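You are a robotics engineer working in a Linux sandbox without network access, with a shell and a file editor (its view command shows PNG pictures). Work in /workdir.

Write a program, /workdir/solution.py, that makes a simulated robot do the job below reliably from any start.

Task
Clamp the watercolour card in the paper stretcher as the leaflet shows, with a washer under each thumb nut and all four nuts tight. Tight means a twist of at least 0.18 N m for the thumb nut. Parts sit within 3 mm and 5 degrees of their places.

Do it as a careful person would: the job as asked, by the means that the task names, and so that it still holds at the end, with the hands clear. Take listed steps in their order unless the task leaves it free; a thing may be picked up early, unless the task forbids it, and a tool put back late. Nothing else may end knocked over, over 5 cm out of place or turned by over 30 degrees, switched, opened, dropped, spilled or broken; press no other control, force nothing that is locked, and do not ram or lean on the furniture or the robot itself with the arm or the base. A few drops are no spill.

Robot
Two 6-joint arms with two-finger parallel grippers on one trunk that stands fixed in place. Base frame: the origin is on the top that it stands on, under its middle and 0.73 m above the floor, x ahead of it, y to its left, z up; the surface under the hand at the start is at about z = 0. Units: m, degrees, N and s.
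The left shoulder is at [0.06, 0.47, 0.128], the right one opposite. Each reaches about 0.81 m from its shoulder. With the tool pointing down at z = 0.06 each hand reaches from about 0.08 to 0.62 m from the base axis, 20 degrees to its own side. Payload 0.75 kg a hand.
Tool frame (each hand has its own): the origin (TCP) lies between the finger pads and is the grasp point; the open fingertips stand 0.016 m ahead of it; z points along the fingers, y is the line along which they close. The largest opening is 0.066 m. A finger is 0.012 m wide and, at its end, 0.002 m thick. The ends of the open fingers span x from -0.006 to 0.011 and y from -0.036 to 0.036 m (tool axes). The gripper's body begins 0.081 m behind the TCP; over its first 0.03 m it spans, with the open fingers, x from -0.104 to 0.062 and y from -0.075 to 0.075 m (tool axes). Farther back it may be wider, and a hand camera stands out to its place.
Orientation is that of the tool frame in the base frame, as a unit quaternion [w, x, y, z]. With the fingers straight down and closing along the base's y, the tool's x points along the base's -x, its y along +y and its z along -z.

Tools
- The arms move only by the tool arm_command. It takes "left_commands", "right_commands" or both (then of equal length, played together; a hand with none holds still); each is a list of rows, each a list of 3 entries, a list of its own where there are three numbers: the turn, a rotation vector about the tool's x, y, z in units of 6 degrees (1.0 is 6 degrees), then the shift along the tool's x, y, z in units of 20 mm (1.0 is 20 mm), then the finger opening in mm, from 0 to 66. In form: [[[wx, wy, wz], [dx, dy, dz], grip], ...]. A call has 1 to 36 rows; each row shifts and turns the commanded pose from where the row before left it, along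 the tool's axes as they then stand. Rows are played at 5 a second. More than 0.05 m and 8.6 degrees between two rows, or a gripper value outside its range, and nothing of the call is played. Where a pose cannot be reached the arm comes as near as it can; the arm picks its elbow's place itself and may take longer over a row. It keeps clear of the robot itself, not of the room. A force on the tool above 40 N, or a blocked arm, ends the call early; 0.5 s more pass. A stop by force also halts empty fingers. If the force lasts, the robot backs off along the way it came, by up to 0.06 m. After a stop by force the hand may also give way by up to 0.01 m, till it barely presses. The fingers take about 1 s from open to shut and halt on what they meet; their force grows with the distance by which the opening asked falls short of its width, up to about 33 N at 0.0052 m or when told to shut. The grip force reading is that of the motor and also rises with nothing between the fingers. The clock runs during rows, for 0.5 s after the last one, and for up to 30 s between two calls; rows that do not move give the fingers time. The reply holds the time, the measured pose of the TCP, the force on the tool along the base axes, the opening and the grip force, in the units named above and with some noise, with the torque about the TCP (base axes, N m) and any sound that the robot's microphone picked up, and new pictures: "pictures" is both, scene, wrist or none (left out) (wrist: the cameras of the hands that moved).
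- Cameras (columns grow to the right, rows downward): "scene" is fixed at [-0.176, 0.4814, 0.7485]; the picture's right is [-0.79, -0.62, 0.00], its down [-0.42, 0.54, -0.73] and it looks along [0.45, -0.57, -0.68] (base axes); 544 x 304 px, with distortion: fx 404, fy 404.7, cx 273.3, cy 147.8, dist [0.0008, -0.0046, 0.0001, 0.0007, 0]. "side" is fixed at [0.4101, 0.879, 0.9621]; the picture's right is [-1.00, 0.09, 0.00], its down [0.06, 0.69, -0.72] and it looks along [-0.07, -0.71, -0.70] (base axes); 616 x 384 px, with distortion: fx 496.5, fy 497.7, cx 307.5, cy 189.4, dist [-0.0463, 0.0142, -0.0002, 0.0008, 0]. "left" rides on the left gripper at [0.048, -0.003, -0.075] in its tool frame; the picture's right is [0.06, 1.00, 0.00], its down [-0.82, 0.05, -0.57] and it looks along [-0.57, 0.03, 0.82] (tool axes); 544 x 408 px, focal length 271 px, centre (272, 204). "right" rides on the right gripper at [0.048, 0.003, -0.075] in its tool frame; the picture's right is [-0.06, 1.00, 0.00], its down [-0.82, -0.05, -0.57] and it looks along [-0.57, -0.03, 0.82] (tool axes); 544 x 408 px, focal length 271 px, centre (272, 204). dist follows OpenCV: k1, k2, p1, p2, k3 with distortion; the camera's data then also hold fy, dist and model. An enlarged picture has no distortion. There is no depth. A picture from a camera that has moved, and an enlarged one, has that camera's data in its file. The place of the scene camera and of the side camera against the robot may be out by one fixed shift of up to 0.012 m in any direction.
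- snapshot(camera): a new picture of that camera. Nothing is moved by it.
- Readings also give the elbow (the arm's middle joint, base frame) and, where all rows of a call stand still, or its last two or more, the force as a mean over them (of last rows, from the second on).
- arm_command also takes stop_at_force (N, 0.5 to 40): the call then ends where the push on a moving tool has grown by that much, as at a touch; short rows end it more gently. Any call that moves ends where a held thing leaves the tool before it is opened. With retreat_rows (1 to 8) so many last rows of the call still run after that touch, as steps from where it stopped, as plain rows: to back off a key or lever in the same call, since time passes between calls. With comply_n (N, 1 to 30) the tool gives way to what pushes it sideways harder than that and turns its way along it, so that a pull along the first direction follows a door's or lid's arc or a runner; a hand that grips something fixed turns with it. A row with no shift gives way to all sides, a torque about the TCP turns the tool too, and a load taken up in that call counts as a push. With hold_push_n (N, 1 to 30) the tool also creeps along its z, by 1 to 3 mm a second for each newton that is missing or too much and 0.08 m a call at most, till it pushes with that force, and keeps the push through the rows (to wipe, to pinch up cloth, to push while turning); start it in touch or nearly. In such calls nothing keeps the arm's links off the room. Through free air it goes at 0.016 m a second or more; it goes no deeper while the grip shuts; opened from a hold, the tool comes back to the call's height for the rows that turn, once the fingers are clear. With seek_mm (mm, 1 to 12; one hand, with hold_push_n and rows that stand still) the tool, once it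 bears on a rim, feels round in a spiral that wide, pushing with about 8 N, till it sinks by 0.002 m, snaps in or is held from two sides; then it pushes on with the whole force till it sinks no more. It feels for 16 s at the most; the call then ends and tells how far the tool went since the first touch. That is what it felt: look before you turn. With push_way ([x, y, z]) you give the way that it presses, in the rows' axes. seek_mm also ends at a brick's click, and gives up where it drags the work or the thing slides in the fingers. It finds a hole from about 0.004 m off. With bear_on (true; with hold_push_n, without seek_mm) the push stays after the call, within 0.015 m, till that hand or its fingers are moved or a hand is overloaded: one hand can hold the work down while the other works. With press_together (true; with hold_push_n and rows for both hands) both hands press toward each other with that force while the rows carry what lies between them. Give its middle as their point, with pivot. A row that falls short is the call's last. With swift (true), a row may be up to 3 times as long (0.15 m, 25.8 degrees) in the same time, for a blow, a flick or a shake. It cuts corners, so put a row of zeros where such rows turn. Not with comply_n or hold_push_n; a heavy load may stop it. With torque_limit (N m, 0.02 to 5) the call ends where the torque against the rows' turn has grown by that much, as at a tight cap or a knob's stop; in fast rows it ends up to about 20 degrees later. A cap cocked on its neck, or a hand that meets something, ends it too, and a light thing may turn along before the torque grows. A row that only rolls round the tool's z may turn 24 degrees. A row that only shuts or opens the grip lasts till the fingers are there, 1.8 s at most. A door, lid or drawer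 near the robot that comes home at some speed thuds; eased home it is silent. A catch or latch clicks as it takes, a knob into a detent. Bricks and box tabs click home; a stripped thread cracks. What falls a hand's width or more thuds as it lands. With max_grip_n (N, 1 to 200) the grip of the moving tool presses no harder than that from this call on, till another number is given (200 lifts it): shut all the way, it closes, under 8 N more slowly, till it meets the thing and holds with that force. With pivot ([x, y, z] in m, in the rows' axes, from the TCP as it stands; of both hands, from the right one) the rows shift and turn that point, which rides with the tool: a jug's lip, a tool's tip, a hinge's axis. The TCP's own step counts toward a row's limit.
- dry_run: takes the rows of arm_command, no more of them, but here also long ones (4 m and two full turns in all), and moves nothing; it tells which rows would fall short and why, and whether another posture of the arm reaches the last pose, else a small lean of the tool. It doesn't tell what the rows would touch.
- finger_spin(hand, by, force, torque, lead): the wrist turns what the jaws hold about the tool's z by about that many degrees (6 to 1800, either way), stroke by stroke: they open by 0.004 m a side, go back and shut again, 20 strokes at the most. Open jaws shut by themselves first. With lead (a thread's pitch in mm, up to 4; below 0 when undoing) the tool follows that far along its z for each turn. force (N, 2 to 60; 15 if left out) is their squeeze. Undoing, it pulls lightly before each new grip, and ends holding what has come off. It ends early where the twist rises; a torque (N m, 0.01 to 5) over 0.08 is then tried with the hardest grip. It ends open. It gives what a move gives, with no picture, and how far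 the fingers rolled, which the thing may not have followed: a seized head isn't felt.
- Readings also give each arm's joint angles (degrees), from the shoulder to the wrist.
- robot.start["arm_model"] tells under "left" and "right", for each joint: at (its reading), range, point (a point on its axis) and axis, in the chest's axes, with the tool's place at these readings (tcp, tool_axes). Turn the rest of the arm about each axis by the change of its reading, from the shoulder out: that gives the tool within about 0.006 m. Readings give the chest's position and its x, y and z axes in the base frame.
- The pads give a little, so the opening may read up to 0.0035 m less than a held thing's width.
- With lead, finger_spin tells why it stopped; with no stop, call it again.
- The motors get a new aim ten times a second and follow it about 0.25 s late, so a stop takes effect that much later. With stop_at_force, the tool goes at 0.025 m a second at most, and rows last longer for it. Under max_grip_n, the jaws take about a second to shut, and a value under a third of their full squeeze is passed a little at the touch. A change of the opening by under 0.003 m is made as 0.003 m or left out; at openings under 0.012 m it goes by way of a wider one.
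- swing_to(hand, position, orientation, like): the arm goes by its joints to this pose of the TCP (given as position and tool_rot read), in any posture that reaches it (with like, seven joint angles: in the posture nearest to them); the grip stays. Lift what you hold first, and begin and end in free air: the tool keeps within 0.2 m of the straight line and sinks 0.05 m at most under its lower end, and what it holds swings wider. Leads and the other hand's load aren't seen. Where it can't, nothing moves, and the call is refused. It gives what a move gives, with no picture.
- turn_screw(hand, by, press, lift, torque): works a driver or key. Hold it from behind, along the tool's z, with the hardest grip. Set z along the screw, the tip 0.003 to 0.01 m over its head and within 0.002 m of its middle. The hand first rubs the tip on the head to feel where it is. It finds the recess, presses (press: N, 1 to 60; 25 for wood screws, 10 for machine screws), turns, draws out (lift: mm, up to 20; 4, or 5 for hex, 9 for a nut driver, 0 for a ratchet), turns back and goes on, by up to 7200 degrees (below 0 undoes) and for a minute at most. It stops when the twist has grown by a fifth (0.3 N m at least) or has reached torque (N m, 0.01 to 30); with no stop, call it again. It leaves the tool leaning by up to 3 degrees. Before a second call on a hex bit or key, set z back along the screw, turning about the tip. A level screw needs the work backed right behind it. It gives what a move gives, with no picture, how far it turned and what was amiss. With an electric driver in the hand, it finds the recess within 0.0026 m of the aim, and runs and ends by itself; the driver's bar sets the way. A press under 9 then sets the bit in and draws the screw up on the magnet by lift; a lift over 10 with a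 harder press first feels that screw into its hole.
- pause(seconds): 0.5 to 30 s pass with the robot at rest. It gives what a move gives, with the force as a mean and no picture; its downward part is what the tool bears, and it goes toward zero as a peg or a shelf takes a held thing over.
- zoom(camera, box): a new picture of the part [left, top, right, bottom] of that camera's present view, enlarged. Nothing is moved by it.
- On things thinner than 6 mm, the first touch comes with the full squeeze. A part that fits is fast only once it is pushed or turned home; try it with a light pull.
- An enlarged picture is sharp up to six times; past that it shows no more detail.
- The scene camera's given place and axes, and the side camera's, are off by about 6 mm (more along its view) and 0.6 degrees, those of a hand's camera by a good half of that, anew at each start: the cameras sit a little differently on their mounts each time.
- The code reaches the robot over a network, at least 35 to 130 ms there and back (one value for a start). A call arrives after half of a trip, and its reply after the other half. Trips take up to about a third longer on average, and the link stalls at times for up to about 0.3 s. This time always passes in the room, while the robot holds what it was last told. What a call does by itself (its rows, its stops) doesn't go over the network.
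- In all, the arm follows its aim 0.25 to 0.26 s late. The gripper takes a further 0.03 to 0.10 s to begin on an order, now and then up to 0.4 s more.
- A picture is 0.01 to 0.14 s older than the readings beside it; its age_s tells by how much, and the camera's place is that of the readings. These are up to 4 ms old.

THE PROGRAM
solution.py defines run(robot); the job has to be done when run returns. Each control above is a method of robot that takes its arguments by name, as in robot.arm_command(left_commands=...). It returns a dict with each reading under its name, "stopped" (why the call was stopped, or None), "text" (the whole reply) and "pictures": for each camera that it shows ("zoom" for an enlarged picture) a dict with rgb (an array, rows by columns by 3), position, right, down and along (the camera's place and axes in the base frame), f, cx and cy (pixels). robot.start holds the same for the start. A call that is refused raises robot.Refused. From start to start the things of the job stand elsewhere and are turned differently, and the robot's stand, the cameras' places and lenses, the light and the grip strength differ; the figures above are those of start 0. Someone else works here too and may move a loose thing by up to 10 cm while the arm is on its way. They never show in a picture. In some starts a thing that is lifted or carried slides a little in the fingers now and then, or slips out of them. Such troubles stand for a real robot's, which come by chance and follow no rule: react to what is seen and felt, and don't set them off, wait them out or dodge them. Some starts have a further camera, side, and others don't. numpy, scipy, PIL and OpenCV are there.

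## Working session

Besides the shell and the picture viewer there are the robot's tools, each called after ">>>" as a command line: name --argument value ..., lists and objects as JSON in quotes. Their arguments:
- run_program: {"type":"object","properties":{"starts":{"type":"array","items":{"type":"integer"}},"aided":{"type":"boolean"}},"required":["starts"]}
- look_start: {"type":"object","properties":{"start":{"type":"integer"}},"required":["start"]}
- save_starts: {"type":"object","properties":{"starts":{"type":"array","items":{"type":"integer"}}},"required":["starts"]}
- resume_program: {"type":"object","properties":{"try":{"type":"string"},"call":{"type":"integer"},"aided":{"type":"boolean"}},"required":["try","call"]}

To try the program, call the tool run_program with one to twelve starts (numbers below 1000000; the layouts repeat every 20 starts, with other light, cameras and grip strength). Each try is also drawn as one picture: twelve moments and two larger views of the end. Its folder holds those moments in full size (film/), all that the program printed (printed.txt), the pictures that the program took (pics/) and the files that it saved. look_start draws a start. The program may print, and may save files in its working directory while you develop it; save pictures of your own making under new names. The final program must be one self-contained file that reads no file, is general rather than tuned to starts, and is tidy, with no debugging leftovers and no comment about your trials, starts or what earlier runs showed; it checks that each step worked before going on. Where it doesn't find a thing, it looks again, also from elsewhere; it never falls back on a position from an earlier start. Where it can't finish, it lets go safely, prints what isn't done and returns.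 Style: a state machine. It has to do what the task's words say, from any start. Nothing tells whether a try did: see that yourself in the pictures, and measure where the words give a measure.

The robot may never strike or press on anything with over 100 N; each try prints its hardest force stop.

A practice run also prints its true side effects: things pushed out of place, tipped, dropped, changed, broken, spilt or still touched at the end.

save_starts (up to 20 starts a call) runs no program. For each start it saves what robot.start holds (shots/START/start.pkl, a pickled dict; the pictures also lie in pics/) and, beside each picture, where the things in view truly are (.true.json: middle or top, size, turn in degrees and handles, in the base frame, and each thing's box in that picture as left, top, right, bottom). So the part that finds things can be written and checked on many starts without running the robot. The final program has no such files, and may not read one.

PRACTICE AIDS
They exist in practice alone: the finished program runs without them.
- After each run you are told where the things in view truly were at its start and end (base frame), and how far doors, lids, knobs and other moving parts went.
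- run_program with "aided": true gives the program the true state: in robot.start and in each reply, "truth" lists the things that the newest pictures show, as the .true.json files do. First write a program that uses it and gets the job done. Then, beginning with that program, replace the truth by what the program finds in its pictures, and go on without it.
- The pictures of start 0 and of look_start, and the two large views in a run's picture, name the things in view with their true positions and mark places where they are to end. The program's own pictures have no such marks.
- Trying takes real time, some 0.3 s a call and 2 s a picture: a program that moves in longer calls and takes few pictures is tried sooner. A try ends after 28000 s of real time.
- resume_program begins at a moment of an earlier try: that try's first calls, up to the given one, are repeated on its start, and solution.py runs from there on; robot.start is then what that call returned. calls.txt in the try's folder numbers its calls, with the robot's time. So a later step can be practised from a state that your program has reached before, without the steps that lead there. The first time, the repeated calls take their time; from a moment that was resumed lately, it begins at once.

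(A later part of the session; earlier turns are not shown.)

```bash
cd /workdir && cat dev/src/30_vision.py dev/src/58_parts.py dev/src/55_room.py
```

```text
# ---------------------------------------------------------------- pictures

def ramp(value, low, high):
    return np.clip((value - low) / (high - low), 0, 1)


def tints(pixels):
    return np.log((pixels[..., ::2] + 5.0) / (pixels[..., 1:2] + 5.0))


def gains_against(cast):
    return np.exp(-np.insert(cast, 1, 0))


def white_gains(rgb):
    """Channel gains that make the bright, nearly neutral pixels of a picture grey."""
    pixels = np.asarray(rgb)[::3, ::3].reshape(-1, 3)
    pale = (np.abs(tints(pixels)).max(1) < 0.2) & (pixels[:, 1] > 130) & (pixels.max(1) < 245)
    return gains_against(np.median(tints(pixels[pale]), 0)) if pale.sum() > 300 else np.ones(3)


class View:
    """A picture with its camera's pose, and a likelihood map for each colour of the kit."""

    def __init__(self, picture, gains, camera=None):
        rgb = np.asarray(picture["rgb"])
        self.focal = np.array([picture["f"], picture.get("fy", picture["f"])], float)
        self.centre = np.array([picture["cx"], picture["cy"]], float) - 0.5
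        if picture.get("dist") is not None:
            lens = np.array([[self.focal[0], 0, self.centre[0]], [0, self.focal[1], self.centre[1]], [0, 0, 1]])
            rgb = cv2.undistort(rgb, lens, np.asarray(picture["dist"], float))
        self.camera = picture_pose(picture) if camera is None else camera
        self.glare = ramp(rgb.max(2).astype(np.float32), 235, 250)
        self.image = cv2.GaussianBlur(rgb.astype(np.float32), (0, 0), 0.6) * gains.astype(np.float32)
        self.height, self.width = rgb.shape[:2]
        self.blind = np.zeros((self.height, self.width), np.uint8)
        self.maps = {}

    def likely(self, colour):
        if colour not in self.maps:
            self.maps[colour] = self.colour_map(colour).astype(np.float32)
        return self.maps[colour]

    def colour_map(self, colour):
        soft = cv2.GaussianBlur(self.image, (0, 0), 0.7)
        level, (red, blue) = soft.max(2) + 5, np.moveaxis(tints(soft), 2, 0)
        if colour == "green":
            return ramp(-red - blue, 0.17, 0.33) * ramp(-red, 0.1, 0.25)
        if colour == "red":
            return ramp(red + 0.4 * blue, 0.25, 0.42)
        if colour == "wood":
            return ramp(red - blue, 0.13, 0.27) * ramp(red + 0.4 * blue, 0.42, 0.25)
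        if colour == "brass":
            return ramp(-blue, 0.35, 0.7) * ramp(red, 0.65, 0.5)
        if colour == "board":
            return ramp(blue - red, 0.04, 0.11) * ramp(-red - blue, 0.33, 0.17)
        if colour == "white":
            neutral = ramp(red - blue, 0.25, 0.15) * ramp(blue - red - 0.1 * ramp(level, 130, 180), 0.13, 0.07)
            return np.maximum(neutral * ramp(level, 60, 100), self.glare * ramp(red - blue, 0.2, 0.1))
        tinge = np.hypot(red - WASHER_TINT[0], (blue - WASHER_TINT[1]) / 2)
        if colour == "grey":
            return ramp(tinge, 0.075, 0.045) * ramp(level, 125, 95)
        if colour == "dark":
            return ramp(np.log(level) + 5 * np.minimum(tinge, 0.15), 5.7, 3.1)
        return ramp(level, 90, 55)

    def sides(self, colour, lines):
        """Along lines of pixels: how likely the colour is just before and just after each of them."""
        inside = self.sample(self.likely("dark" if colour == "grey" else colour), lines)
        before, after = (inside[:, :-6] + inside[:, 1:-5]) / 2, (inside[:, 5:-1] + inside[:, 6:]) / 2
        if colour == "grey":
            return ramp(before, 0.15, 0.3), ramp(before - after, 0.06, 0.01)
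        if colour == "brass":
            return np.maximum(before, self.sample(self.glare, lines[:, :-6])), after
        return before, after

    def project(self, points):
        local = apply(inverse(self.camera), points)
        return self.centre + self.focal * local[..., :2] / np.maximum(local[..., 2:], 1e-3)

    def ray(self, pixels):
        flat = (np.asarray(pixels, float) - self.centre) / self.focal
        return np.concatenate([flat, np.ones_like(flat[..., :1])], -1) @ self.camera[:3, :3].T

    def on_plane(self, pixels, height):
        rays = self.ray(pixels)
        return self.camera[:3, 3] + rays * (height - self.camera[2, 3]) / np.minimum(rays[..., 2:], -1e-3)

    def shows(self, pixels, margin=3):
        inside = ((pixels >= margin) & (pixels <= (self.width - 1 - margin, self.height - 1 - margin))).all(-1)
        spots = np.where(inside[..., None], np.round(pixels), 0).astype(int)
        return inside & (self.blind[spots[..., 1], spots[..., 0]] == 0)

    def sample(self, plane, pixels):
        pixels = np.clip(pixels, -1e4, 1e4).astype(np.float32)
        return cv2.remap(plane, pixels[..., 0], pixels[..., 1], cv2.INTER_LINEAR,
                         borderMode=cv2.BORDER_REPLICATE)


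def picture_pose(picture):
    axes = np.array([picture["right"], picture["down"], picture["along"]], float).T
    return pose(picture["position"], Rotation.from_matrix(axes).as_matrix())


class Trace:
    """The edges that a view offers near the outline of a shape: a few candidates for each point."""

    CANDIDATES = 3

    def __init__(self, view, shape, offset, origin, reach, others):
        self.view = view
        eye, place = view.camera[:3, 3], origin @ offset
        points, along, inward, crease, weights = shape.edges(apply(inverse(place), eye))
        world = apply(place, points)
        pixels = view.project(world)
        keep = view.shows(pixels) & (apply(inverse(view.camera), world)[:, 2] > 0.01)
        for other, other_place in others:
            back = inverse(other_place)
            keep &= ~other.hides(apply(back, eye), apply(back, world))
        self.points, self.weights = apply(offset, points[keep]), weights[keep]
        if not keep.any():
            return
        pixels, crease = pixels[keep], crease[keep]
        tangent = view.project(apply(place, points[keep] + 1e-4 * along[keep])) - pixels
        tangent /= np.linalg.norm(tangent, axis=1)[:, None] + 1e-12
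        normal = tangent[:, ::-1] * (1, -1)
        into = view.project(apply(place, points[keep] + 1e-4 * inward[keep])) - pixels
        normal *= np.where((into * normal).sum(1) > 0, -1, 1)[:, None]
        steps = np.arange(-reach - 3, reach + 4)
        lines = pixels[:, None] + steps[None, :, None] * normal[:, None]
        profile = sum(view.sample(view.image, lines + side * tangent[:, None]) for side in (-1, 0, 1)) / 3
        before, after = view.sides(shape.colour, lines)
        contrast = (np.linalg.norm(profile[:, 4:-2] - profile[:, 2:-4], axis=2)
                    / (np.linalg.norm(profile[:, 3:-3], axis=2) + 40))
        light = profile ** GAMMA
        slope = np.linalg.norm(light[:, 4:-2] - light[:, 2:-4], axis=2)
        score = np.sqrt(np.minimum(contrast, 0.3) / 0.3) * ramp(contrast, 0.015, 0.04) * before
        score *= np.where(crease[:, None], 0.6 + 0.4 * after, 1 - 0.85 * after)
        score *= view.shows(lines[:, 3:-3], 1)
        peak = (slope[:, 1:-1] >= slope[:, :-2]) & (slope[:, 1:-1] > slope[:, 2:])
        score = score[:, 1:-1] * peak
        best = np.argsort(-score, 1)[:, :self.CANDIDATES]
        left, middle, right = (np.take_along_axis(slope, best + k, 1) for k in range(3))
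        fine = np.clip(0.5 * (left - right) / np.minimum(left - 2 * middle + right, -1e-6), -0.5, 0.5)
        self.normal = normal
        self.scores = np.take_along_axis(score, best, 1)
        self.targets = (pixels * normal).sum(1)[:, None] + best + 1 - reach + fine

    def match(self, place, width):
        """For each point: the miss in pixels, how much it counts, and its change with the pose."""
        view = self.view
        world = apply(place, self.points)
        local = apply(inverse(view.camera), world)
        depth = np.maximum(local[:, 2], 1e-3)
        pixels = view.centre + view.focal * local[:, :2] / depth[:, None]
        misses = self.targets - (pixels * self.normal).sum(1)[:, None]
        trust = self.scores * np.exp(-0.5 * (misses / width) ** 2)
        best = trust.argmax(1)[:, None]
        scaled = self.normal * view.focal / depth[:, None]
        pull = np.c_[scaled, -(scaled * local[:, :2]).sum(1) / depth] @ view.camera[:3, :3].T
        slopes = np.c_[np.cross(world - place[:3, 3], pull), pull]
        return (np.take_along_axis(misses, best, 1)[:, 0],
                np.take_along_axis(trust, best, 1)[:, 0] * self.weights, slopes)


class Fit:
    """The pose of a shape that brings its edges onto those of some views, given a guess and its spread.

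    Others are shapes that stand in the way; riders are fixed to the shape, and their edges count too.
    Support is the share of the edges that were found; weakest is that share in the worst direction.
    """

    POINTS_ALIKE = 8.0

    def __init__(self, views, shape, guess, covariance, reaches=(10, 5, 3), others=(), riders=()):
        self.place, self.support, self.weakest, self.count = guess, 0.0, 0.0, 0
        self.information = np.zeros((6, 6))
        prior, pieces = np.linalg.inv(covariance), [(shape, np.eye(4)), *riders]
        for reach in reaches:
            placed = [(piece, self.place @ offset) for piece, offset in pieces]
            traces = [Trace(view, *piece, self.place, reach, [*others, *placed[:index], *placed[index + 1:]])
                      for view in views for index, piece in enumerate(pieces)]
            traces = [trace for trace in traces if len(trace.points)]
            self.count = sum(len(trace.points) for trace in traces)
            if self.count < 6:
                self.support = self.weakest = 0.0
                break
            for width in np.array([0.6, 0.45, 0.3, 0.25]) * reach:
                misses, trust, slopes = self.match(traces, width)
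                weights = trust / (self.POINTS_ALIKE * (0.4 * max(width, 0.8)) ** 2)
                self.information = slopes.T @ (slopes * weights[:, None])
                pull = slopes.T @ (weights * misses) + prior @ difference(guess, self.place)
                self.place = moved(self.place, np.linalg.solve(self.information + prior, pull))
            weights = np.concatenate([trace.weights for trace in traces])
            met = np.minimum(2 * self.match(traces, 0.9)[1], weights)
            offered, found = (slopes[:, 3:].T @ (slopes[:, 3:] * share[:, None]) for share in (weights, met))
            self.support = met.sum() / weights.sum()
            self.weakest = np.linalg.eigvals(np.linalg.solve(offered + 1e4 * np.eye(3), found)).real.min()
        self.covariance = np.linalg.inv(self.information + prior)

    def match(self, traces, width):
        return [np.concatenate(part) for part in zip(*(trace.match(self.place, width) for trace in traces))]


def overlap(view, shape, place, others=()):
    """How well the shape's silhouette and its colour cover each other near its outline, from 0 to 1."""
    pixels = view.project(apply(place, shape.points))
    margin = 0.004 * view.focal[0] / np.linalg.norm(place[:3, 3] - view.camera[:3, 3]) + 2
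    low = np.maximum(pixels.min(0) - margin, 0)
    high = np.minimum(pixels.max(0) + margin, (view.width, view.height))
    if (high - low).min() < 4:
        return 0.0
    step = max(1.0, np.sqrt(np.prod(high - low) / 4000))
    grid = np.stack(np.meshgrid(*(np.arange(a, b, step) for a, b in zip(low, high))), -1)
    eye = view.camera[:3, 3]
    rays = view.ray(grid.reshape(-1, 2))

    def covered(solid, at, ends):
        return solid.hides(apply(inverse(at), eye), apply(inverse(at), ends)).reshape(grid.shape[:2])

    inside = covered(shape, place, eye + 2 * rays)
    counted = (cv2.distanceTransform(np.uint8(~inside), cv2.DIST_L2, 3) <= margin / step + 0.5) & view.shows(grid)
    for other, other_place in others:
        counted &= ~covered(other, other_place, view.on_plane(grid.reshape(-1, 2), place[2, 3]))
    colour = view.sample(view.likely(shape.colour), grid)
    if shape.colour == "brass":
        colour = np.maximum(colour, inside * view.sample(view.glare, grid))
    shared, either = np.minimum(inside, colour)[counted].sum(), np.maximum(inside, colour)[counted].sum()
    return min(1.0, shared / (shape.filled * either + 1))


def slide_onto(view, shape, place, reach):
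    """The pose shifted across the line of sight to where the shape's outline meets its colour best."""
    points, _, inward, crease, _ = shape.edges(apply(inverse(place), view.camera[:3, 3]))
    pixels = view.project(apply(place, points))
    keep = ~crease & (np.abs(pixels - view.centre) < view.centre + reach).all(1)
    if keep.sum() < 6:
        return place
    pixels = pixels[keep]
    into = view.project(apply(place, points[keep] + 1e-4 * inward[keep])) - pixels
    into *= 4 / (np.linalg.norm(into, axis=1)[:, None] + 1e-12)
    plane = cv2.GaussianBlur(view.likely(shape.colour), (0, 0), 2.5)
    grid = np.arange(-reach, reach + 1, 3)
    shifts = np.stack(np.meshgrid(grid, grid), -1).reshape(-1, 2)
    spots = pixels[None] + shifts[:, None]
    gain = (view.sample(plane, spots + into) - view.sample(plane, spots - into)) * view.shows(spots)
    best = shifts[(gain.sum(1) - 0.002 * len(pixels) * np.linalg.norm(shifts, axis=1) / 3).argmax()]
    depth = np.median(apply(inverse(view.camera), apply(place, points[keep]))[:, 2])
    return shifted(place, view.camera[:3, :2] @ (best * depth / view.focal))


# ---------------------------------------------------------------- the parts

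class Grip:
    """A way to hold a part: its pose in the tool's frame, the width between the pads, and how awkward it is."""

    def __init__(self, place, width, cost=0.0):
        self.place, self.width, self.cost = place, width, cost


def pinched(axes, point, at):
    """A part's pose in a tool that has these axes in the part's frame, with a point of the part at a spot."""
    return pose(np.subtract(at, axes.T @ point), axes.T)


def depth_for(reach, pitch):
    """How far behind the tips a point is held so that their lower corner reaches this far below it."""
    return (reach - TIP_WIDTH / 2 * abs(np.sin(np.radians(pitch)))) / np.cos(np.radians(pitch))


def bar_grips(span):
    """Grips on every face. In the better ones the fingertips stay well off the card, and the camera sees the bar's end."""
    grips = []
    for roll, pitch, offset, (short, cost) in product((0, 180, 90, -90), range(-40, 41, 10), np.linspace(-0.28, 0.28, 7) * span,
                                                      ((0.0055, 0), (0.009, 9), (0.003, 14))):
        width, height = (BAR_THICK, BAR_WIDTH) if roll % 180 else (BAR_WIDTH, BAR_THICK)
        at = (TIP_MIDDLE, 0, TIP - depth_for(height / 2 - short, pitch))
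        grip = Grip(pinched(about(AHEAD, roll) @ leaning(0, pitch), offset * AHEAD, at), width,
                    cost + 0.15 * abs(pitch) + 200 * abs(offset))
        grip.cost += 12 * (angle_between(apply(grip.place, (span + BAR_WIDTH) / 2 * AHEAD) - LENS, UP) > 69)
        grips.append(grip)
    return grips


def washer_grips():
    reach = WASHER_THICK / 2 + 0.0012
    return [Grip(pinched(leaning(0, pitch), (0, 0, 0), (TIP_MIDDLE, 0, TIP - depth_for(reach, pitch))),
                 2 * WASHER_RADIUS, 0.02 * pitch ** 2 + 0.2 * abs(pitch)) for pitch in range(-24, 25, 4)]


def nut_grips():
    head = (NUT_HEIGHT - NUT_HEAD) / 2 * UP
    return [Grip(pinched(leaning(0, pitch), head, (0.001 + 0.002 * abs(np.sin(np.radians(pitch))), 0, TIP - depth)),
                 2 * NUT_RADIUS, 0.1 * abs(pitch) + 1500 * (0.0075 - depth))
            for pitch in range(-180, 180, 5) for depth in (0.0075, 0.0055, 0.0035, 0.0015)]


def tipped(tilts):
    """Axes that lean by each of the tilts, in so many directions."""
    return [about(UP, 360 * step / count) @ about(AHEAD, tilt) for tilt, count in tilts for step in range(count)]


class Kind:
    """A sort of part: its looks and its bulk, how it may lie and be held, and where it belongs.

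    Its mouths are the lower openings of its holes; its twins are the turns that leave it as it is;
    its drop is the height over its seat at which it is let go.
    """

    def __init__(self, name, shape, half, radius, seats, distance, stances, grips=(), mouths=(), drop=0.0):
        self.name, self.shape, self.seats, self.distance = name, shape, seats, distance
        self.stances, self.mouths, self.drop = stances, np.array(mouths, float), drop
        self.grips = sorted(grips, key=lambda grip: grip.cost)
        self.half, self.radius = np.array(half, float), radius
        self.size = self.half + (radius, radius, 0)
        self.twins = np.array([pose(axes=about(UP, angle)) for angle in range(0, 360, 15 if radius else 180)])
        if radius:
            rim = [about(UP, angle)[:, 0] * radius for angle in range(0, 360, 30)]
        else:
            rim = [(x, y, 0) for x in np.linspace(-half[0], half[0], 25) for y in (-half[1], half[1])]
            rim += [(x, y, 0) for x in (-half[0], half[0]) for y in np.arange(-half[1], half[1], 0.01)]
        self.cloud = np.array([np.add(point, z * UP) for point in rim for z in (-half[2], half[2])])

    def solid(self, place):
        return solid(place, self.half, self.radius)


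def bar_kind(name, span, colour, tabs, seats, distance):
    stances = [about(LEFT, pitch) @ about(AHEAD, roll)
               for rolls, pitches in (((0, 180), (0, 11, -11)), ((33, -33, 147, -147, 90, -90), (0,)))
               for pitch in pitches for roll in rolls]
    return Kind(name, bar_shape(span, colour, tabs), ((span + BAR_WIDTH) / 2, BAR_WIDTH / 2, BAR_THICK / 2), 0,
                seats, distance, stances, bar_grips(span),
                [(side * span / 2, 0, (tabs - 1) * BAR_THICK / 4) for side in (-1, 1)])


CARD = Kind("card", slab_shape(CARD_HALF, CARD_THICK / 2, -CARD_THICK / 2, "white", 0.005),
            (*CARD_HALF, CARD_THICK / 2), 0, [pose(-CARD_THICK / 2 * UP)], 0.26, [np.eye(3)])
LONG_BAR = bar_kind("long bar", LONG_SPAN, "green", -1,
                    [pose((side * SHORT_SPAN / 2, 0, BAR_THICK / 2), about(UP, 90)) for side in (1, -1)], 0.2)
SHORT_BAR = bar_kind("short bar", SHORT_SPAN, "red", 1,
                     [pose((0, side * LONG_SPAN / 2, BAR_THICK / 2)) for side in (1, -1)], 0.18)
WASHER = Kind("washer", washer_shape(), (0, 0, WASHER_THICK / 2), WASHER_RADIUS,
              [pose(stud + (BAR_THICK + WASHER_THICK / 2) * UP) for stud in STUDS], 0.135,
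              tipped([(0, 1), (25, 4)]), washer_grips(), [-WASHER_THICK / 2 * UP], 0.003)
NUT = Kind("thumb nut", nut_shape(), (0, 0, NUT_HEIGHT / 2), NUT_RADIUS,
           [pose(stud + (BAR_THICK + WASHER_THICK + NUT_HEIGHT / 2) * UP) for stud in STUDS], 0.14,
           tipped([(0, 1), (180, 1), (35, 8), (90, 12), (145, 6)]), nut_grips(), [-NUT_HEIGHT / 2 * UP],
           THREAD_LENGTH)
KINDS = (CARD, LONG_BAR, SHORT_BAR, WASHER, NUT)


class Part:
    """One part: where it was last seen, and how far along it is."""

    def __init__(self, kind, place):
        self.kind, self.place = kind, place
        self.seat = None
        self.turned = self.tight = self.done = False
        self.setbacks = 0


# ---------------------------------------------------------------- what stands in the way

def solid(place, half, radius=0.0):
    """A box whose upright edges are rounded off by a radius, which adds to its size."""
    return inverse(place), np.array(half, float), radius


def clearance(solids, points, pads=0.0):
    """The least distance from the points to the solids; below zero where they overlap."""
    back, half, radius = (np.array(part) for part in zip(*solids))
    x, y, z = (np.abs(back[:, :3, :3] @ points.T + back[:, :3, 3:]) - half[..., None]).transpose(1, 0, 2)
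    flat = np.sqrt(np.maximum(x, 0) ** 2 + np.maximum(y, 0) ** 2) + np.minimum(np.maximum(x, y), 0) - radius[:, None]
    outside = np.sqrt(np.maximum(flat, 0) ** 2 + np.maximum(z, 0) ** 2)
    return (outside + np.minimum(np.maximum(flat, z), 0) - pads).min()


def hand_solids(tool):
    return [solid(tool @ pose(centre), half) for centre, half in HAND_BOXES]


def surroundings(base, shoulders):
    """Table, board and cleats, the robot's own posts, and the zones past the board's edges that the hands keep out of."""
    floor = base @ pose(-BASE_TOP * UP)
    return [solid(floor @ pose(-0.1 * UP), (2, 2, 0.1)),
            solid(floor, (*BOARD_HALF, BOARD_TOP)),
            solid(floor, (BASE_HALF[0] + 0.012, 0.021, BASE_TOP - 0.01)),
            solid(floor, (0.021, BASE_HALF[1] + 0.012, BASE_TOP - 0.01)),
            solid(floor @ pose((BOARD_HALF[0] + 0.02, 0, 0), about(LEFT, 35)) @ pose(0.1 * AHEAD), (0.1, 2, 0.4)),
            solid(floor @ pose(-(WALL + 0.1) * LEFT), (2, 0.1, 1)),
            solid(floor @ pose((BOARD_HALF[1] + 0.35) * LEFT), (BOARD_HALF[0], 0.3, 0.095)),
            solid(np.eye(4), (0, 0, 1), 0.06),
            *(solid(pose(shoulder), (0, 0, 0.1), 0.09) for shoulder in shoulders)]


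def base_solids(base):
    return [solid(base @ pose(-BASE_TOP * UP), (*BASE_HALF, BASE_TOP)),
            *(solid(base @ pose(stud), (0, 0, STUD_HEIGHT), STUD_RADIUS) for stud in STUDS)]
```

```bash
cd /workdir && cat dev/src/70_cell.py dev/src/72_eyes.py
```

```text
# ---------------------------------------------------------------- both arms at the work top

class Cell:
    """The two arms and what is known about the things before them."""

    def __init__(self, robot):
        self.robot = robot
        self.left, self.right = self.arms = Arm(robot, "left"), Arm(robot, "right")
        self.base = None
        self.base_shape, self.hand_shape = base_shape(), hand_shape()
        self.room = self.fixed = [solid(np.eye(4), (2, 2, 0.1))]
        self.parts = []
        self.chance, self.restless = np.random.default_rng(0), 0

    def place_base(self, base):
        """Takes note of where the base stands, and with it the parts that are seated on it."""
        for part in self.parts:
            if part.seat is not None:
                part.place = base @ inverse(self.base) @ part.place
        self.base, self.fixed = base, self.room + base_solids(base)

    def add(self, part):
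        """Lists a part; a card or washer found well above the board rests on a stand."""
        self.parts.append(part)
        height = part.place[2, 3] - self.base[2, 3] + BASE_TOP
        if part.kind in (CARD, WASHER) and not self.on_base(part) and height > BOARD_TOP + 0.006:
            half = (CARD_HALF[0] + 0.006, CARD_HALF[1] - 0.039) if part.kind is CARD else (0.004, 0.004)
            self.room.append(solid(part.place @ pose(-(0.02 + part.kind.half[2]) * UP), (*half, 0.019)))
            self.place_base(self.base)

    def on_base(self, part):
        return (np.abs(apply(inverse(self.base), part.place[:3, 3])[:2]) < BASE_HALF).all()

    def free_seats(self, kind):
        taken = [part.seat for part in self.parts if part.kind is kind]
        return [seat for seat in range(len(kind.seats)) if seat not in taken]

    def seat_place(self, part, seat):
        """A seat's pose, turned as the part nearly is."""
        return max(self.base @ part.kind.seats[seat] @ part.kind.twins, key=lambda place: place[:3, 0] @ part.place[:3, 0])

    def seat_under(self, part):
        """The free seat on which a part lies, or None. The card need only lie flat between the studs."""
        kind = part.kind
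        sideways, height = {CARD: (0.03, 0.005), NUT: (0.004, THREAD_LENGTH + SEATED)}.get(kind, (0.004, SEATED))
        for seat in self.free_seats(kind):
            off = np.abs(apply(part.place, kind.cloud) - apply(self.seat_place(part, seat), kind.cloud))
            if off[:, :2].max() < sideways and off[:, 2].max() < height:
                return seat
        return None

    def whim(self):
        """A chance cost, so that a step that has failed is tried another way."""
        return self.chance.uniform(0, self.restless)

    def holder(self, part):
        return next((arm for arm in self.arms if arm.part is part), None)

    def lying(self, without=None):
        return [part for part in self.parts if part is not without and not self.holder(part)]

    def solids(self, without=None):
        return self.fixed + [part.kind.solid(part.place) for part in self.lying(without)]

    def screens(self, without=None, viewer=None):
        """The shapes that may hide a part from a camera."""
        return ([(self.base_shape, self.base)] + [(part.kind.shape, part.place) for part in self.lying(without)]
                + self.busy_hands(viewer))

    def busy_hands(self, viewer=None):
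        return [(self.hand_shape, arm.tool) for arm in self.arms if arm.part and arm is not viewer]

    def other(self, arm):
        return self.left if arm is self.right else self.right

    def obstacles(self, arm):
        """All that an arm has to keep clear of; the other arm counts while it holds a part."""
        other = self.other(arm)
        return self.solids() + (other.solids() + [other.part.kind.solid(other.tool @ other.grip)] if other.part else [])

    def room_for(self, arm, tool, solids=None):
        """How far a hand in this pose, and what it holds, stay from everything else."""
        points, pads = hand_cloud(round(max(arm.opening, arm.gap), 3))
        if arm.part:
            load = apply(arm.grip, arm.part.kind.cloud)
            points, pads = np.r_[points, load], np.r_[pads, np.zeros(len(load))]
        return clearance(solids or self.obstacles(arm), apply(tool, points), pads)

    def route(self, arm, goal):
        """A path of joints to the goal that climbs over whatever lies between."""
        solids = self.obstacles(arm)
        ends = [arm.tool, arm.calibration.tool(goal)]
        rooms = np.array([self.room_for(arm, end, solids) - 0.002 for end in ends])
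        least = min(0, arm.chain.room(np.array([arm.joints, goal])).min()) - 0.5

        def clear(joints, wanted):
            tool = arm.calibration.tool(joints)
            away = np.array([np.linalg.norm(difference(tool, end) * (0.1, 0.1, 0.1, 1, 1, 1)) for end in ends])
            return (arm.chain.room(joints) >= least
                    and self.room_for(arm, tool, solids) >= min(wanted, *(rooms + 10 * (wanted - 0.008) * away)))

        lifts = [np.radians(degrees) * np.array(way) for degrees in (0, 3, 6, 10, 15, 22, 30)
                 for way in ((0, -1, 0, 0, 1, 0), (0, 0.2, -1.4, 0, 1.2, 0))][1:]
        detours = np.radians(self.chance.normal((0, -4, -8, 0, 12, 0), (8, 8, 12, 8, 12, 20), (200, 2, 6)))
        for wanted, lift in [*product((0.03, 0.015, 0.008), lifts), *product([0.008], detours)]:
            stops = np.clip(np.array([arm.joints, goal]) + lift, *arm.chain.limits.T) if lift.any() else []
            stops = [arm.joints, *stops, goal]
            path = [joints for pair in zip(stops, stops[1:]) for joints in arm.steps(*pair)]
            if all(clear((before + after) / 2, wanted) and clear(after, wanted)
                   for before, after in zip([arm.joints] + path, path)):
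                return path
        raise Trouble(f"there is no free way for the {arm.name} arm")

    def travel(self, arm, goal, **options):
        """Takes an arm to the given joints, once the other one is out of its way."""
        if not self.other(arm).part:
            self.park(self.other(arm))
        self.go(arm, goal, **options)

    def go(self, arm, goal, **options):
        if not arm.anchored:
            arm.anchor()
        arm.bias = np.zeros(6)
        if arm.follow(self.route(arm, goal), **options):
            raise Trouble(f"the {arm.name} arm was stopped on its way")

    def park(self, arm):
        goal = arm.chain.solve(pose(np.r_[arm.chain.shoulder[:2] + (0.24, -0.04 * arm.chain.side), 0.24], leaning(0)))
        if np.abs(goal - arm.joints).max() > 0.1:
            self.go(arm, goal, rest=0)

    def viewpoints(self, arm, point, distance, pitches=(-35, -15, 5, 25, 45)):
        """Joints, tool poses and lines of sight with which the hand's camera looks at a point."""
        for yaw, pitch in product(range(-180, 180, 20), pitches):
            tool = arm.aimed(leaning(yaw, pitch), point, -0.4, distance)
            joints = arm.solve(tool, 3)
            if joints is not None:
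                yield joints, tool, point - apply(tool, arm.calibration.eye()[:3, 3])

    def viewpoint(self, arm, points, distance, unlike=(), screens=()):
        """The joints for a clear view of some points, from another side than the given sights; or None."""
        middle, options = points.mean(0), []
        for joints, tool, sight in self.viewpoints(arm, middle, distance):
            cost = (100 * (1 - arm.sees(tool, points).mean()) + 0.4 * abs(angle_between(sight, -UP) - 25)
                    + sum(max(0, 50 - angle_between(sight, other)) for other in unlike)
                    + 0.1 * arm.effort(joints) + 2 * self.whim())
            options.append((cost, joints, tool, middle - sight))
        best = (np.inf, None)
        for cost, joints, tool, eye in sorted(options, key=lambda option: option[0]):
            if cost < best[0] and self.room_for(arm, tool) > 0.015:
                hidden = [shape.hides(apply(inverse(at), eye), apply(inverse(at), points)) for shape, at in screens]
                best = min(best, (cost + 100 * np.any(hidden, 0).mean(), joints), key=lambda option: option[0])
        return best[1]

    def colour_cast(self, arm, shot):
        """By how much the base and the board round it are too red and too blue in a hand's picture."""
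        view = arm.view(shot)
        top = np.array([(x, y, 0) for x in np.linspace(-0.09, 0.09, 15) for y in np.linspace(-0.12, 0.12, 15)])
        round_it = top[(np.abs(top[:, :2]) > (0.075, 0.11)).any(1)] * (1.65, 1.4, 1) + (BOARD_TOP - BASE_TOP) * UP
        casts = []
        for points, proper in ((top, WOOD_TINT), (round_it, BOARD_TINT)):
            pixels = view.project(apply(self.base, points))
            shown = view.sample(view.image, pixels[None])[0, view.shows(pixels)] / arm.gains
            if len(shown) > 20:
                casts.append(np.median(tints(shown), 0) - proper)
        return casts

    def sight_base(self, arm, shot):
        """The base in a hand's picture as a sighting, or None."""
        view, calibration = arm.view(shot), arm.calibration
        doubt = calibration.doubt(shot[1], self.base) + spread(0.3, 0.001)

        def rating(fit):
            return fit.support * overlap(view, self.base_shape, fit.place) ** 2 * (fit.count > 60)

        fit = Fit([view], self.base_shape, self.base, 4 * doubt, (5, 3, 3))
        for step in np.random.default_rng(0).multivariate_normal(np.zeros(6), doubt + spread(1, 0.003), 10):
            if rating(fit) > 0.8:
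                break
            guess = slide_onto(view, self.base_shape, moved(self.base, step), 54)
            other = Fit([view], self.base_shape, guess, 4 * doubt + spread(2, 0.006), (24, 16, 10, 5, 3, 3))
            fit = max(fit, other, key=rating)
        return calibration.sighting(shot[1], self.base, view.camera, fit) if rating(fit) > 0.7 else None

    def sight_fingers(self, arm, shot):
        view = View(shot[0], arm.gains, arm.calibration.eye())
        fit = Fit([view], fingers_shape(shot[2]), np.eye(4), spread(1, 0.004), (16, 8, 4, 3))
        return arm.calibration.sighting(None, np.eye(4), view.camera, fit) if fit.support > 0.6 else None

    def calibration_postures(self, arm, count):
        """Postures that look at the base and differ as much as they can, a plain one first."""
        postures = []
        for yaw, pitch, roll, distance in product(range(0, 360, 20), (-25, -5, 15), (-20, 0, 20), (0.24, 0.31)):
            tool = arm.aimed(leaning(yaw, pitch, roll), self.base[:3, 3], -0.3, distance)
            joints = arm.solve(tool, 5)
            if joints is not None and self.room_for(arm, tool) > 0.045:
                postures.append(joints)
        chosen = [self.viewpoint(arm, apply(self.base, self.base_shape.points), 0.36)]
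        while len(chosen) < count:
            apart = np.linalg.norm((np.array(postures)[:, None] - chosen) * (3, 2, 2, 1.5, 1.5, 0.7), axis=2)
            chosen.append(postures[np.argmax(apart.min(1) + [0.02 * self.whim() for _ in postures])])
        return chosen[:1] + sorted(chosen[1:], key=lambda joints: joints[5])

    def calibrate(self, arm):
        """Looks at the base from many postures, which have to agree. Returns the shots."""
        shots, sightings, casts = [], [], []
        arm.calibration = Calibration(arm.chain, arm.calibration.lens)
        for joints in self.calibration_postures(arm, 10):
            self.travel(arm, joints, look=True, rest=2)
            shots.append(arm.shot())
            casts += self.colour_cast(arm, shots[-1])
            arm.gains = gains_against(np.median(casts, 0)) if casts else arm.gains
            sightings += filter(None, [self.sight_base(arm, shots[-1])])
            arm.calibration.learn(sightings)
        for _ in range(2):
            bases = list(filter(None, (self.sight_base(arm, shot) for shot in shots)))
            fingers = list(filter(None, (self.sight_fingers(arm, shot) for shot in shots[::3])))
            arm.sightings = bases + fingers
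            arm.calibration.learn(arm.sightings)
        if sum(arm.calibration.miss(sighting) < 3 for sighting in bases) < 7 or not fingers:
            raise Trouble(f"the {arm.name} hand's camera cannot make out the stretcher's base")
        return shots


# ---------------------------------------------------------------- keeping track of the parts

class Lookout:
    """Finds the parts with the hands' cameras and keeps the cell's list of them true."""

    def __init__(self, cell):
        self.cell = cell

    def allowed(self, kind, without=None):
        """A test for the places where a part of this kind may yet turn up."""
        cell = self.cell
        taken = [(inverse(levelled(part.place)), part.kind.size[:2] + 0.009 * (kind is WASHER))
                 for part in cell.lying(without) if part.kind is not CARD or kind is CARD]

        def test(points):
            x, y, _ = np.moveaxis(apply(inverse(cell.base), points), -1, 0)
            free = (x > -0.29) & (x < BOARD_HALF[0] + 0.03) & (y > -WALL) & (y < np.where(x < -0.17, 0.5, 0.42))
            for arm in cell.arms:
                free &= np.linalg.norm(points[..., :2] - arm.chain.shoulder[:2], axis=-1) > 0.1
            for back, size in taken:
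                free &= (np.abs(apply(back, points)[..., :2]) > size).any(-1)
            return free
        return test

    def missing(self, kind):
        return len(kind.seats) - sum(part.kind is kind for part in self.cell.parts)

    def gather(self, views):
        """Adds to the list what the views show of the parts that are missing from it."""
        for kind in (CARD, LONG_BAR, SHORT_BAR, NUT, WASHER):
            fits = search(kind, views, self.allowed(kind), self.cell.screens()) if self.missing(kind) else ()
            for fit in sorted(fits, key=lambda fit: -fit.rating):
                say('   candidate', kind.name, '%.2f %.2f' % (fit.rating, fit.weakest), fit.place[:3, 3] * 1000)
                if (self.missing(kind) and fit.rating > 0.6 and (fit.weakest > 0.25 or fit.rating > 0.7)
                        and self.allowed(kind)(fit.place[:3, 3])):
                    self.cell.add(Part(kind, tidied(kind, fit.place)))

    def survey(self, views=()):
        """Looks over the whole work top, and once more from elsewhere if a part is still missing."""
        cell, views = self.cell, list(views)
        spots = apply(cell.base, [(x, y, -0.02) for x in np.arange(-0.28, 0.19, 0.02) for y in np.arange(-0.57, 0.5, 0.02)])
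        spots = spots[self.allowed(CARD)(spots) | (np.abs(apply(inverse(cell.base), spots)[:, 1]) < 0.4)]

        def cover(shown, eye):
            sight = eye - spots
            return shown * (sight[:, 2] / np.linalg.norm(sight, axis=1)) ** 3

        covered = sum(cover(view.shows(view.project(spots)), view.camera[:3, 3]) for view in views)
        for wanted in (0.6, 1.8):
            for arm in sorted(cell.arms, key=lambda arm: abs(arm.tool[1, 3])):
                mine = spots[:, 1] * arm.chain.side > -0.02
                options = [(joints, cover(arm.sees(tool, spots), point - sight))
                           for point in spots[mine][::53] for joints, tool, sight in cell.viewpoints(arm, point, 0.35, (0, 20))
                           if cell.room_for(arm, tool, cell.fixed) > 0.06]
                for _ in range(6):
                    gains = [np.minimum(gain, np.maximum(wanted - covered, 0))[mine].sum() for _, gain in options]
                    best = np.argmax([gain * (1 - arm.effort(joints) / 400) for gain, (joints, _) in zip(gains, options)])
                    if gains[best] < 4:
                        break
                    joints, gain = options.pop(best)
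                    arm.opening = WIDE_OPEN
                    cell.travel(arm, joints, look=True)
                    views.append(arm.view())
                    covered = covered + gain
            self.gather(views)
            if not any(self.missing(kind) for kind in KINDS):
                return

    def views_of(self, arm, points, distance, screens=(), unlike=()):
        """Views of some points from two sides, as far as the arm can get them, and unlike some earlier views."""
        views = []
        for _ in range(2):
            sights = [points.mean(0) - view.camera[:3, 3] for view in (*unlike, *views)]
            options = (self.cell.viewpoint(arm, points, distance * factor, sights, screens) for factor in (1, 1.3, 1.7))
            joints = next((joints for joints in options if joints is not None), None)
            if joints is not None:
                arm.opening = WIDE_OPEN
                self.cell.travel(arm, joints, look=True)
                views.append(arm.view())
        return views

    def close_views(self, arm, part, place, unlike=()):
        return self.views_of(arm, apply(place, part.kind.cloud), part.kind.distance, self.cell.screens(part), unlike)

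    def confirm(self, arm, part):
        """Makes sure from the hand's newest picture that a part is still there, and corrects its place.

        An edge of the card may not show against pale things, so the others have to do at a second go.
        """
        fit = rated_fit(part.kind, [arm.view()], part.place, spread(0.7, [0.002, 0.002, 0.001]), (8, 5, 3),
                        self.cell.screens(part, arm))
        say('   check', part.kind.name, '%.2f %.2f' % (fit.rating, fit.weakest), mm(difference(fit.place, part.place)), true(arm, part=part, place=fit.place))
        pinned = fit.weakest > 0.1 or (part.kind is CARD and part.setbacks)
        if fit.rating < (0.33 if part.kind.radius else 0.5) or not pinned:
            raise Trouble(f"the {part.kind.name} has been moved")
        part.place = shifted(part.place, fit.place[:3, 3] - part.place[:3, 3])

    def check_grip(self, arm, keep=True):
        """Sees how the held part sits in the fingers. A passing strain is not kept as its grip.

        This camera looks along a bar, so it is left to the other one to tell how far that has slid.
        """
        kind, tool = arm.part.kind, arm.tool
        degrees = {NUT: (3, 10, 3), WASHER: (1, 1, 3)}.get(kind, (2, 3, 1))
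        play = spread(degrees, (0.003, 0.0005, 0.003), arm.grip[:3, 3], TIP * UP)
        if not kind.radius:
            along = np.r_[0, 0, 0, arm.grip[:3, 0]] / 0.00003
            play = np.linalg.inv(np.linalg.inv(play) + np.outer(along, along))
        axes = np.kron(np.eye(2), tool[:3, :3])
        fit = rated_fit(kind, [arm.view()], tool @ arm.grip, axes @ play @ axes.T, (14, 8, 4, 3))
        say('   grip', kind.name, '%.2f %.2f %.2f' % (fit.rating, fit.support, fit.weakest), mm(difference(inverse(tool) @ fit.place, arm.grip)), 'gap %.1f' % (1000 * arm.gap))
        if fit.rating < 0.45 or abs(arm.gap - arm.width) > 0.004:
            raise Trouble(f"the {kind.name} is not where it should be in the fingers")
        arm.part.place = fit.place
        if keep:
            arm.grip = inverse(tool) @ fit.place

    def measure(self, arm):
        """The other hand looks where the held part and the base are. Returns whether it saw the part."""
        cell, part, helper = self.cell, arm.part, self.cell.other(arm)
        arm.relax(look=True)
        views = self.close_views(helper, part, arm.tool @ arm.grip)
        arm.play([], look=True)
        part.place = arm.tool @ arm.grip
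        doubt = spread(4, 0.006, part.place[:3, 3], apply(arm.tool, TIP * UP))
        fit = rated_fit(part.kind, views, part.place, doubt, (24, 14, 8, 5, 3), cell.screens(part))
        say('   measured %.2f %.2f' % (fit.rating, fit.weakest), len(views), mm(difference(fit.place, part.place)), true(arm, place=fit.place))
        if fit.rating > 0.55:
            part.place, arm.grip = fit.place, inverse(arm.tool) @ fit.place
            self.track_base(views)
        cell.park(helper)
        return fit.rating > 0.55

    def fit_base(self, views, guess, doubt, reaches, viewer=None):
        """A fit of the base together with the bars that are home on it."""
        cell = self.cell
        bars = [part for part in cell.parts if part.done and part.kind in (LONG_BAR, SHORT_BAR)]
        others = [(part.kind.shape, part.place) for part in cell.parts if part not in bars] + cell.busy_hands(viewer)
        return Fit(views, cell.base_shape, guess, doubt, reaches, others, [(bar.kind.shape, bar.kind.seats[bar.seat]) for bar in bars])

    def track_base(self, views, viewer=None):
        """Follows the base, which has some play between its cleats."""
        doubt = spread((0.01, 0.01, 0.5), (0.0015, 0.0015, 0.0001))
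        fit = self.fit_base(views, self.cell.base, doubt, (10, 6, 4, 3), viewer)
        say('   base %.2f %.2f' % (fit.support, fit.weakest), fit.count, mm(difference(fit.place, self.cell.base)))
        if fit.support > 0.5:
            self.cell.place_base(fit.place)

    def refind_base(self, arm):
        """Looks at the whole base from two sides, in case it has been pushed out of its cleats."""
        cell, doubt = self.cell, spread((0.01, 0.01, 3), (0.01, 0.01, 0.0001))
        views = self.views_of(arm, apply(cell.base, cell.base_shape.points[::4]), 0.36)
        steps = [np.zeros(6), *cell.chance.multivariate_normal(np.zeros(6), doubt, 8)]
        fit = max((self.fit_base(views, moved(cell.base, step), doubt, (18, 10, 5, 3)) for step in steps),
                  key=lambda fit: fit.support + fit.weakest)
        say('   refound base %.2f %.2f' % (fit.support, fit.weakest), fit.count, mm(difference(fit.place, cell.base)))
        if fit.support > 0.55 and fit.weakest > 0.3:
            cell.place_base(fit.place)

    def follow_nut(self, arm, nut):
        """Finds a nut on its stud in the hand's newest picture; the base may have given way."""
        view = arm.view()
        fit = max((rated_fit(NUT, [view], guess, spread(0.5, 0.003), (14, 8, 4, 3))
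                   for guess in (nut.place, slide_onto(view, NUT.shape, nut.place, 30))), key=lambda fit: fit.rating)
        say('      nut %.2f' % fit.rating, 1000 * apply(inverse(arm.tool), fit.place[:3, 3]), true(arm, part=nut, place=fit.place))
        if fit.rating < 0.6:
            raise Trouble("a thumb nut is not between the fingers")
        nut.place = shifted(nut.place, fit.place[:3, 3] - nut.place[:3, 3])

    def seat_miss(self, arm, part):
        """How far the corners of a part on a seat are from their places, in the base's axes; None if it is not there."""
        cell, kind, views = self.cell, part.kind, []
        for _ in range(2):
            views = self.close_views(arm, part, cell.base @ kind.seats[part.seat], views)
            self.track_base(views)
            goal = cell.seat_place(part, part.seat)
            guess = part.place if kind is CARD else shifted(goal, (kind is NUT and not part.tight) * THREAD_LENGTH * UP)
            doubt = spread((1, 1, 3), (0.005, 0.005, 0.001)) if kind is CARD else spread((3, 3, 0.5), (0.001, 0.001, 0.004))
            fit = rated_fit(kind, views, guess, doubt, (12, 7, 4, 3), cell.screens(part))
            say('   seated? %.2f %.2f' % (fit.rating, fit.weakest), len(views), mm(difference(fit.place, goal)), true(arm, part=part, place=fit.place))
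            if fit.rating > 0.55:
                part.place = fit.place
                return (apply(fit.place, kind.cloud) - apply(goal, kind.cloud)) @ cell.base[:3, :3]
        return None

    def inspect(self, arm, part):
        """Takes a close look at a part from two sides; follows it if it has been moved."""
        cell, kind, views = self.cell, part.kind, []
        for _ in range(3):
            views = self.close_views(arm, part, part.place, views)
            if not views:
                break
            fit = identify(kind, views, levelled(part.place), cell.screens(part))
            alone = [rated_fit(kind, [view], fit.place, spread(0.5, 0.0007), (3,), cell.screens(part)).rating for view in views]
            say('   inspect',kind.name,fit.place[:3,3]*1000,'tilt %.0f'%angle_between(fit.place[:3,2],UP),'%.2f'%fit.rating,np.array(alone))
            if fit.rating > 0.68 and alone[-1] > 0.55:
                part.place = tidied(kind, fit.place)
                sunk = -clearance(cell.fixed[:2], apply(part.place, kind.cloud))
                part.place = shifted(part.place, np.clip(sunk, 0, 0.0015) * UP)
                return
            window = {"middle": part.place[:2, 3], "reach": [0.13 + kind.size.max()] * 2}
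            fit = next((fit for fit in search(kind, views[-1:], self.allowed(kind, part), cell.screens(part), **window)
                        if fit.rating > 0.6), None)
            if fit is None:
                break
            part.place = fit.place
        cell.parts.remove(part)
        raise Trouble(f"a {kind.name} is not where it was seen")
```

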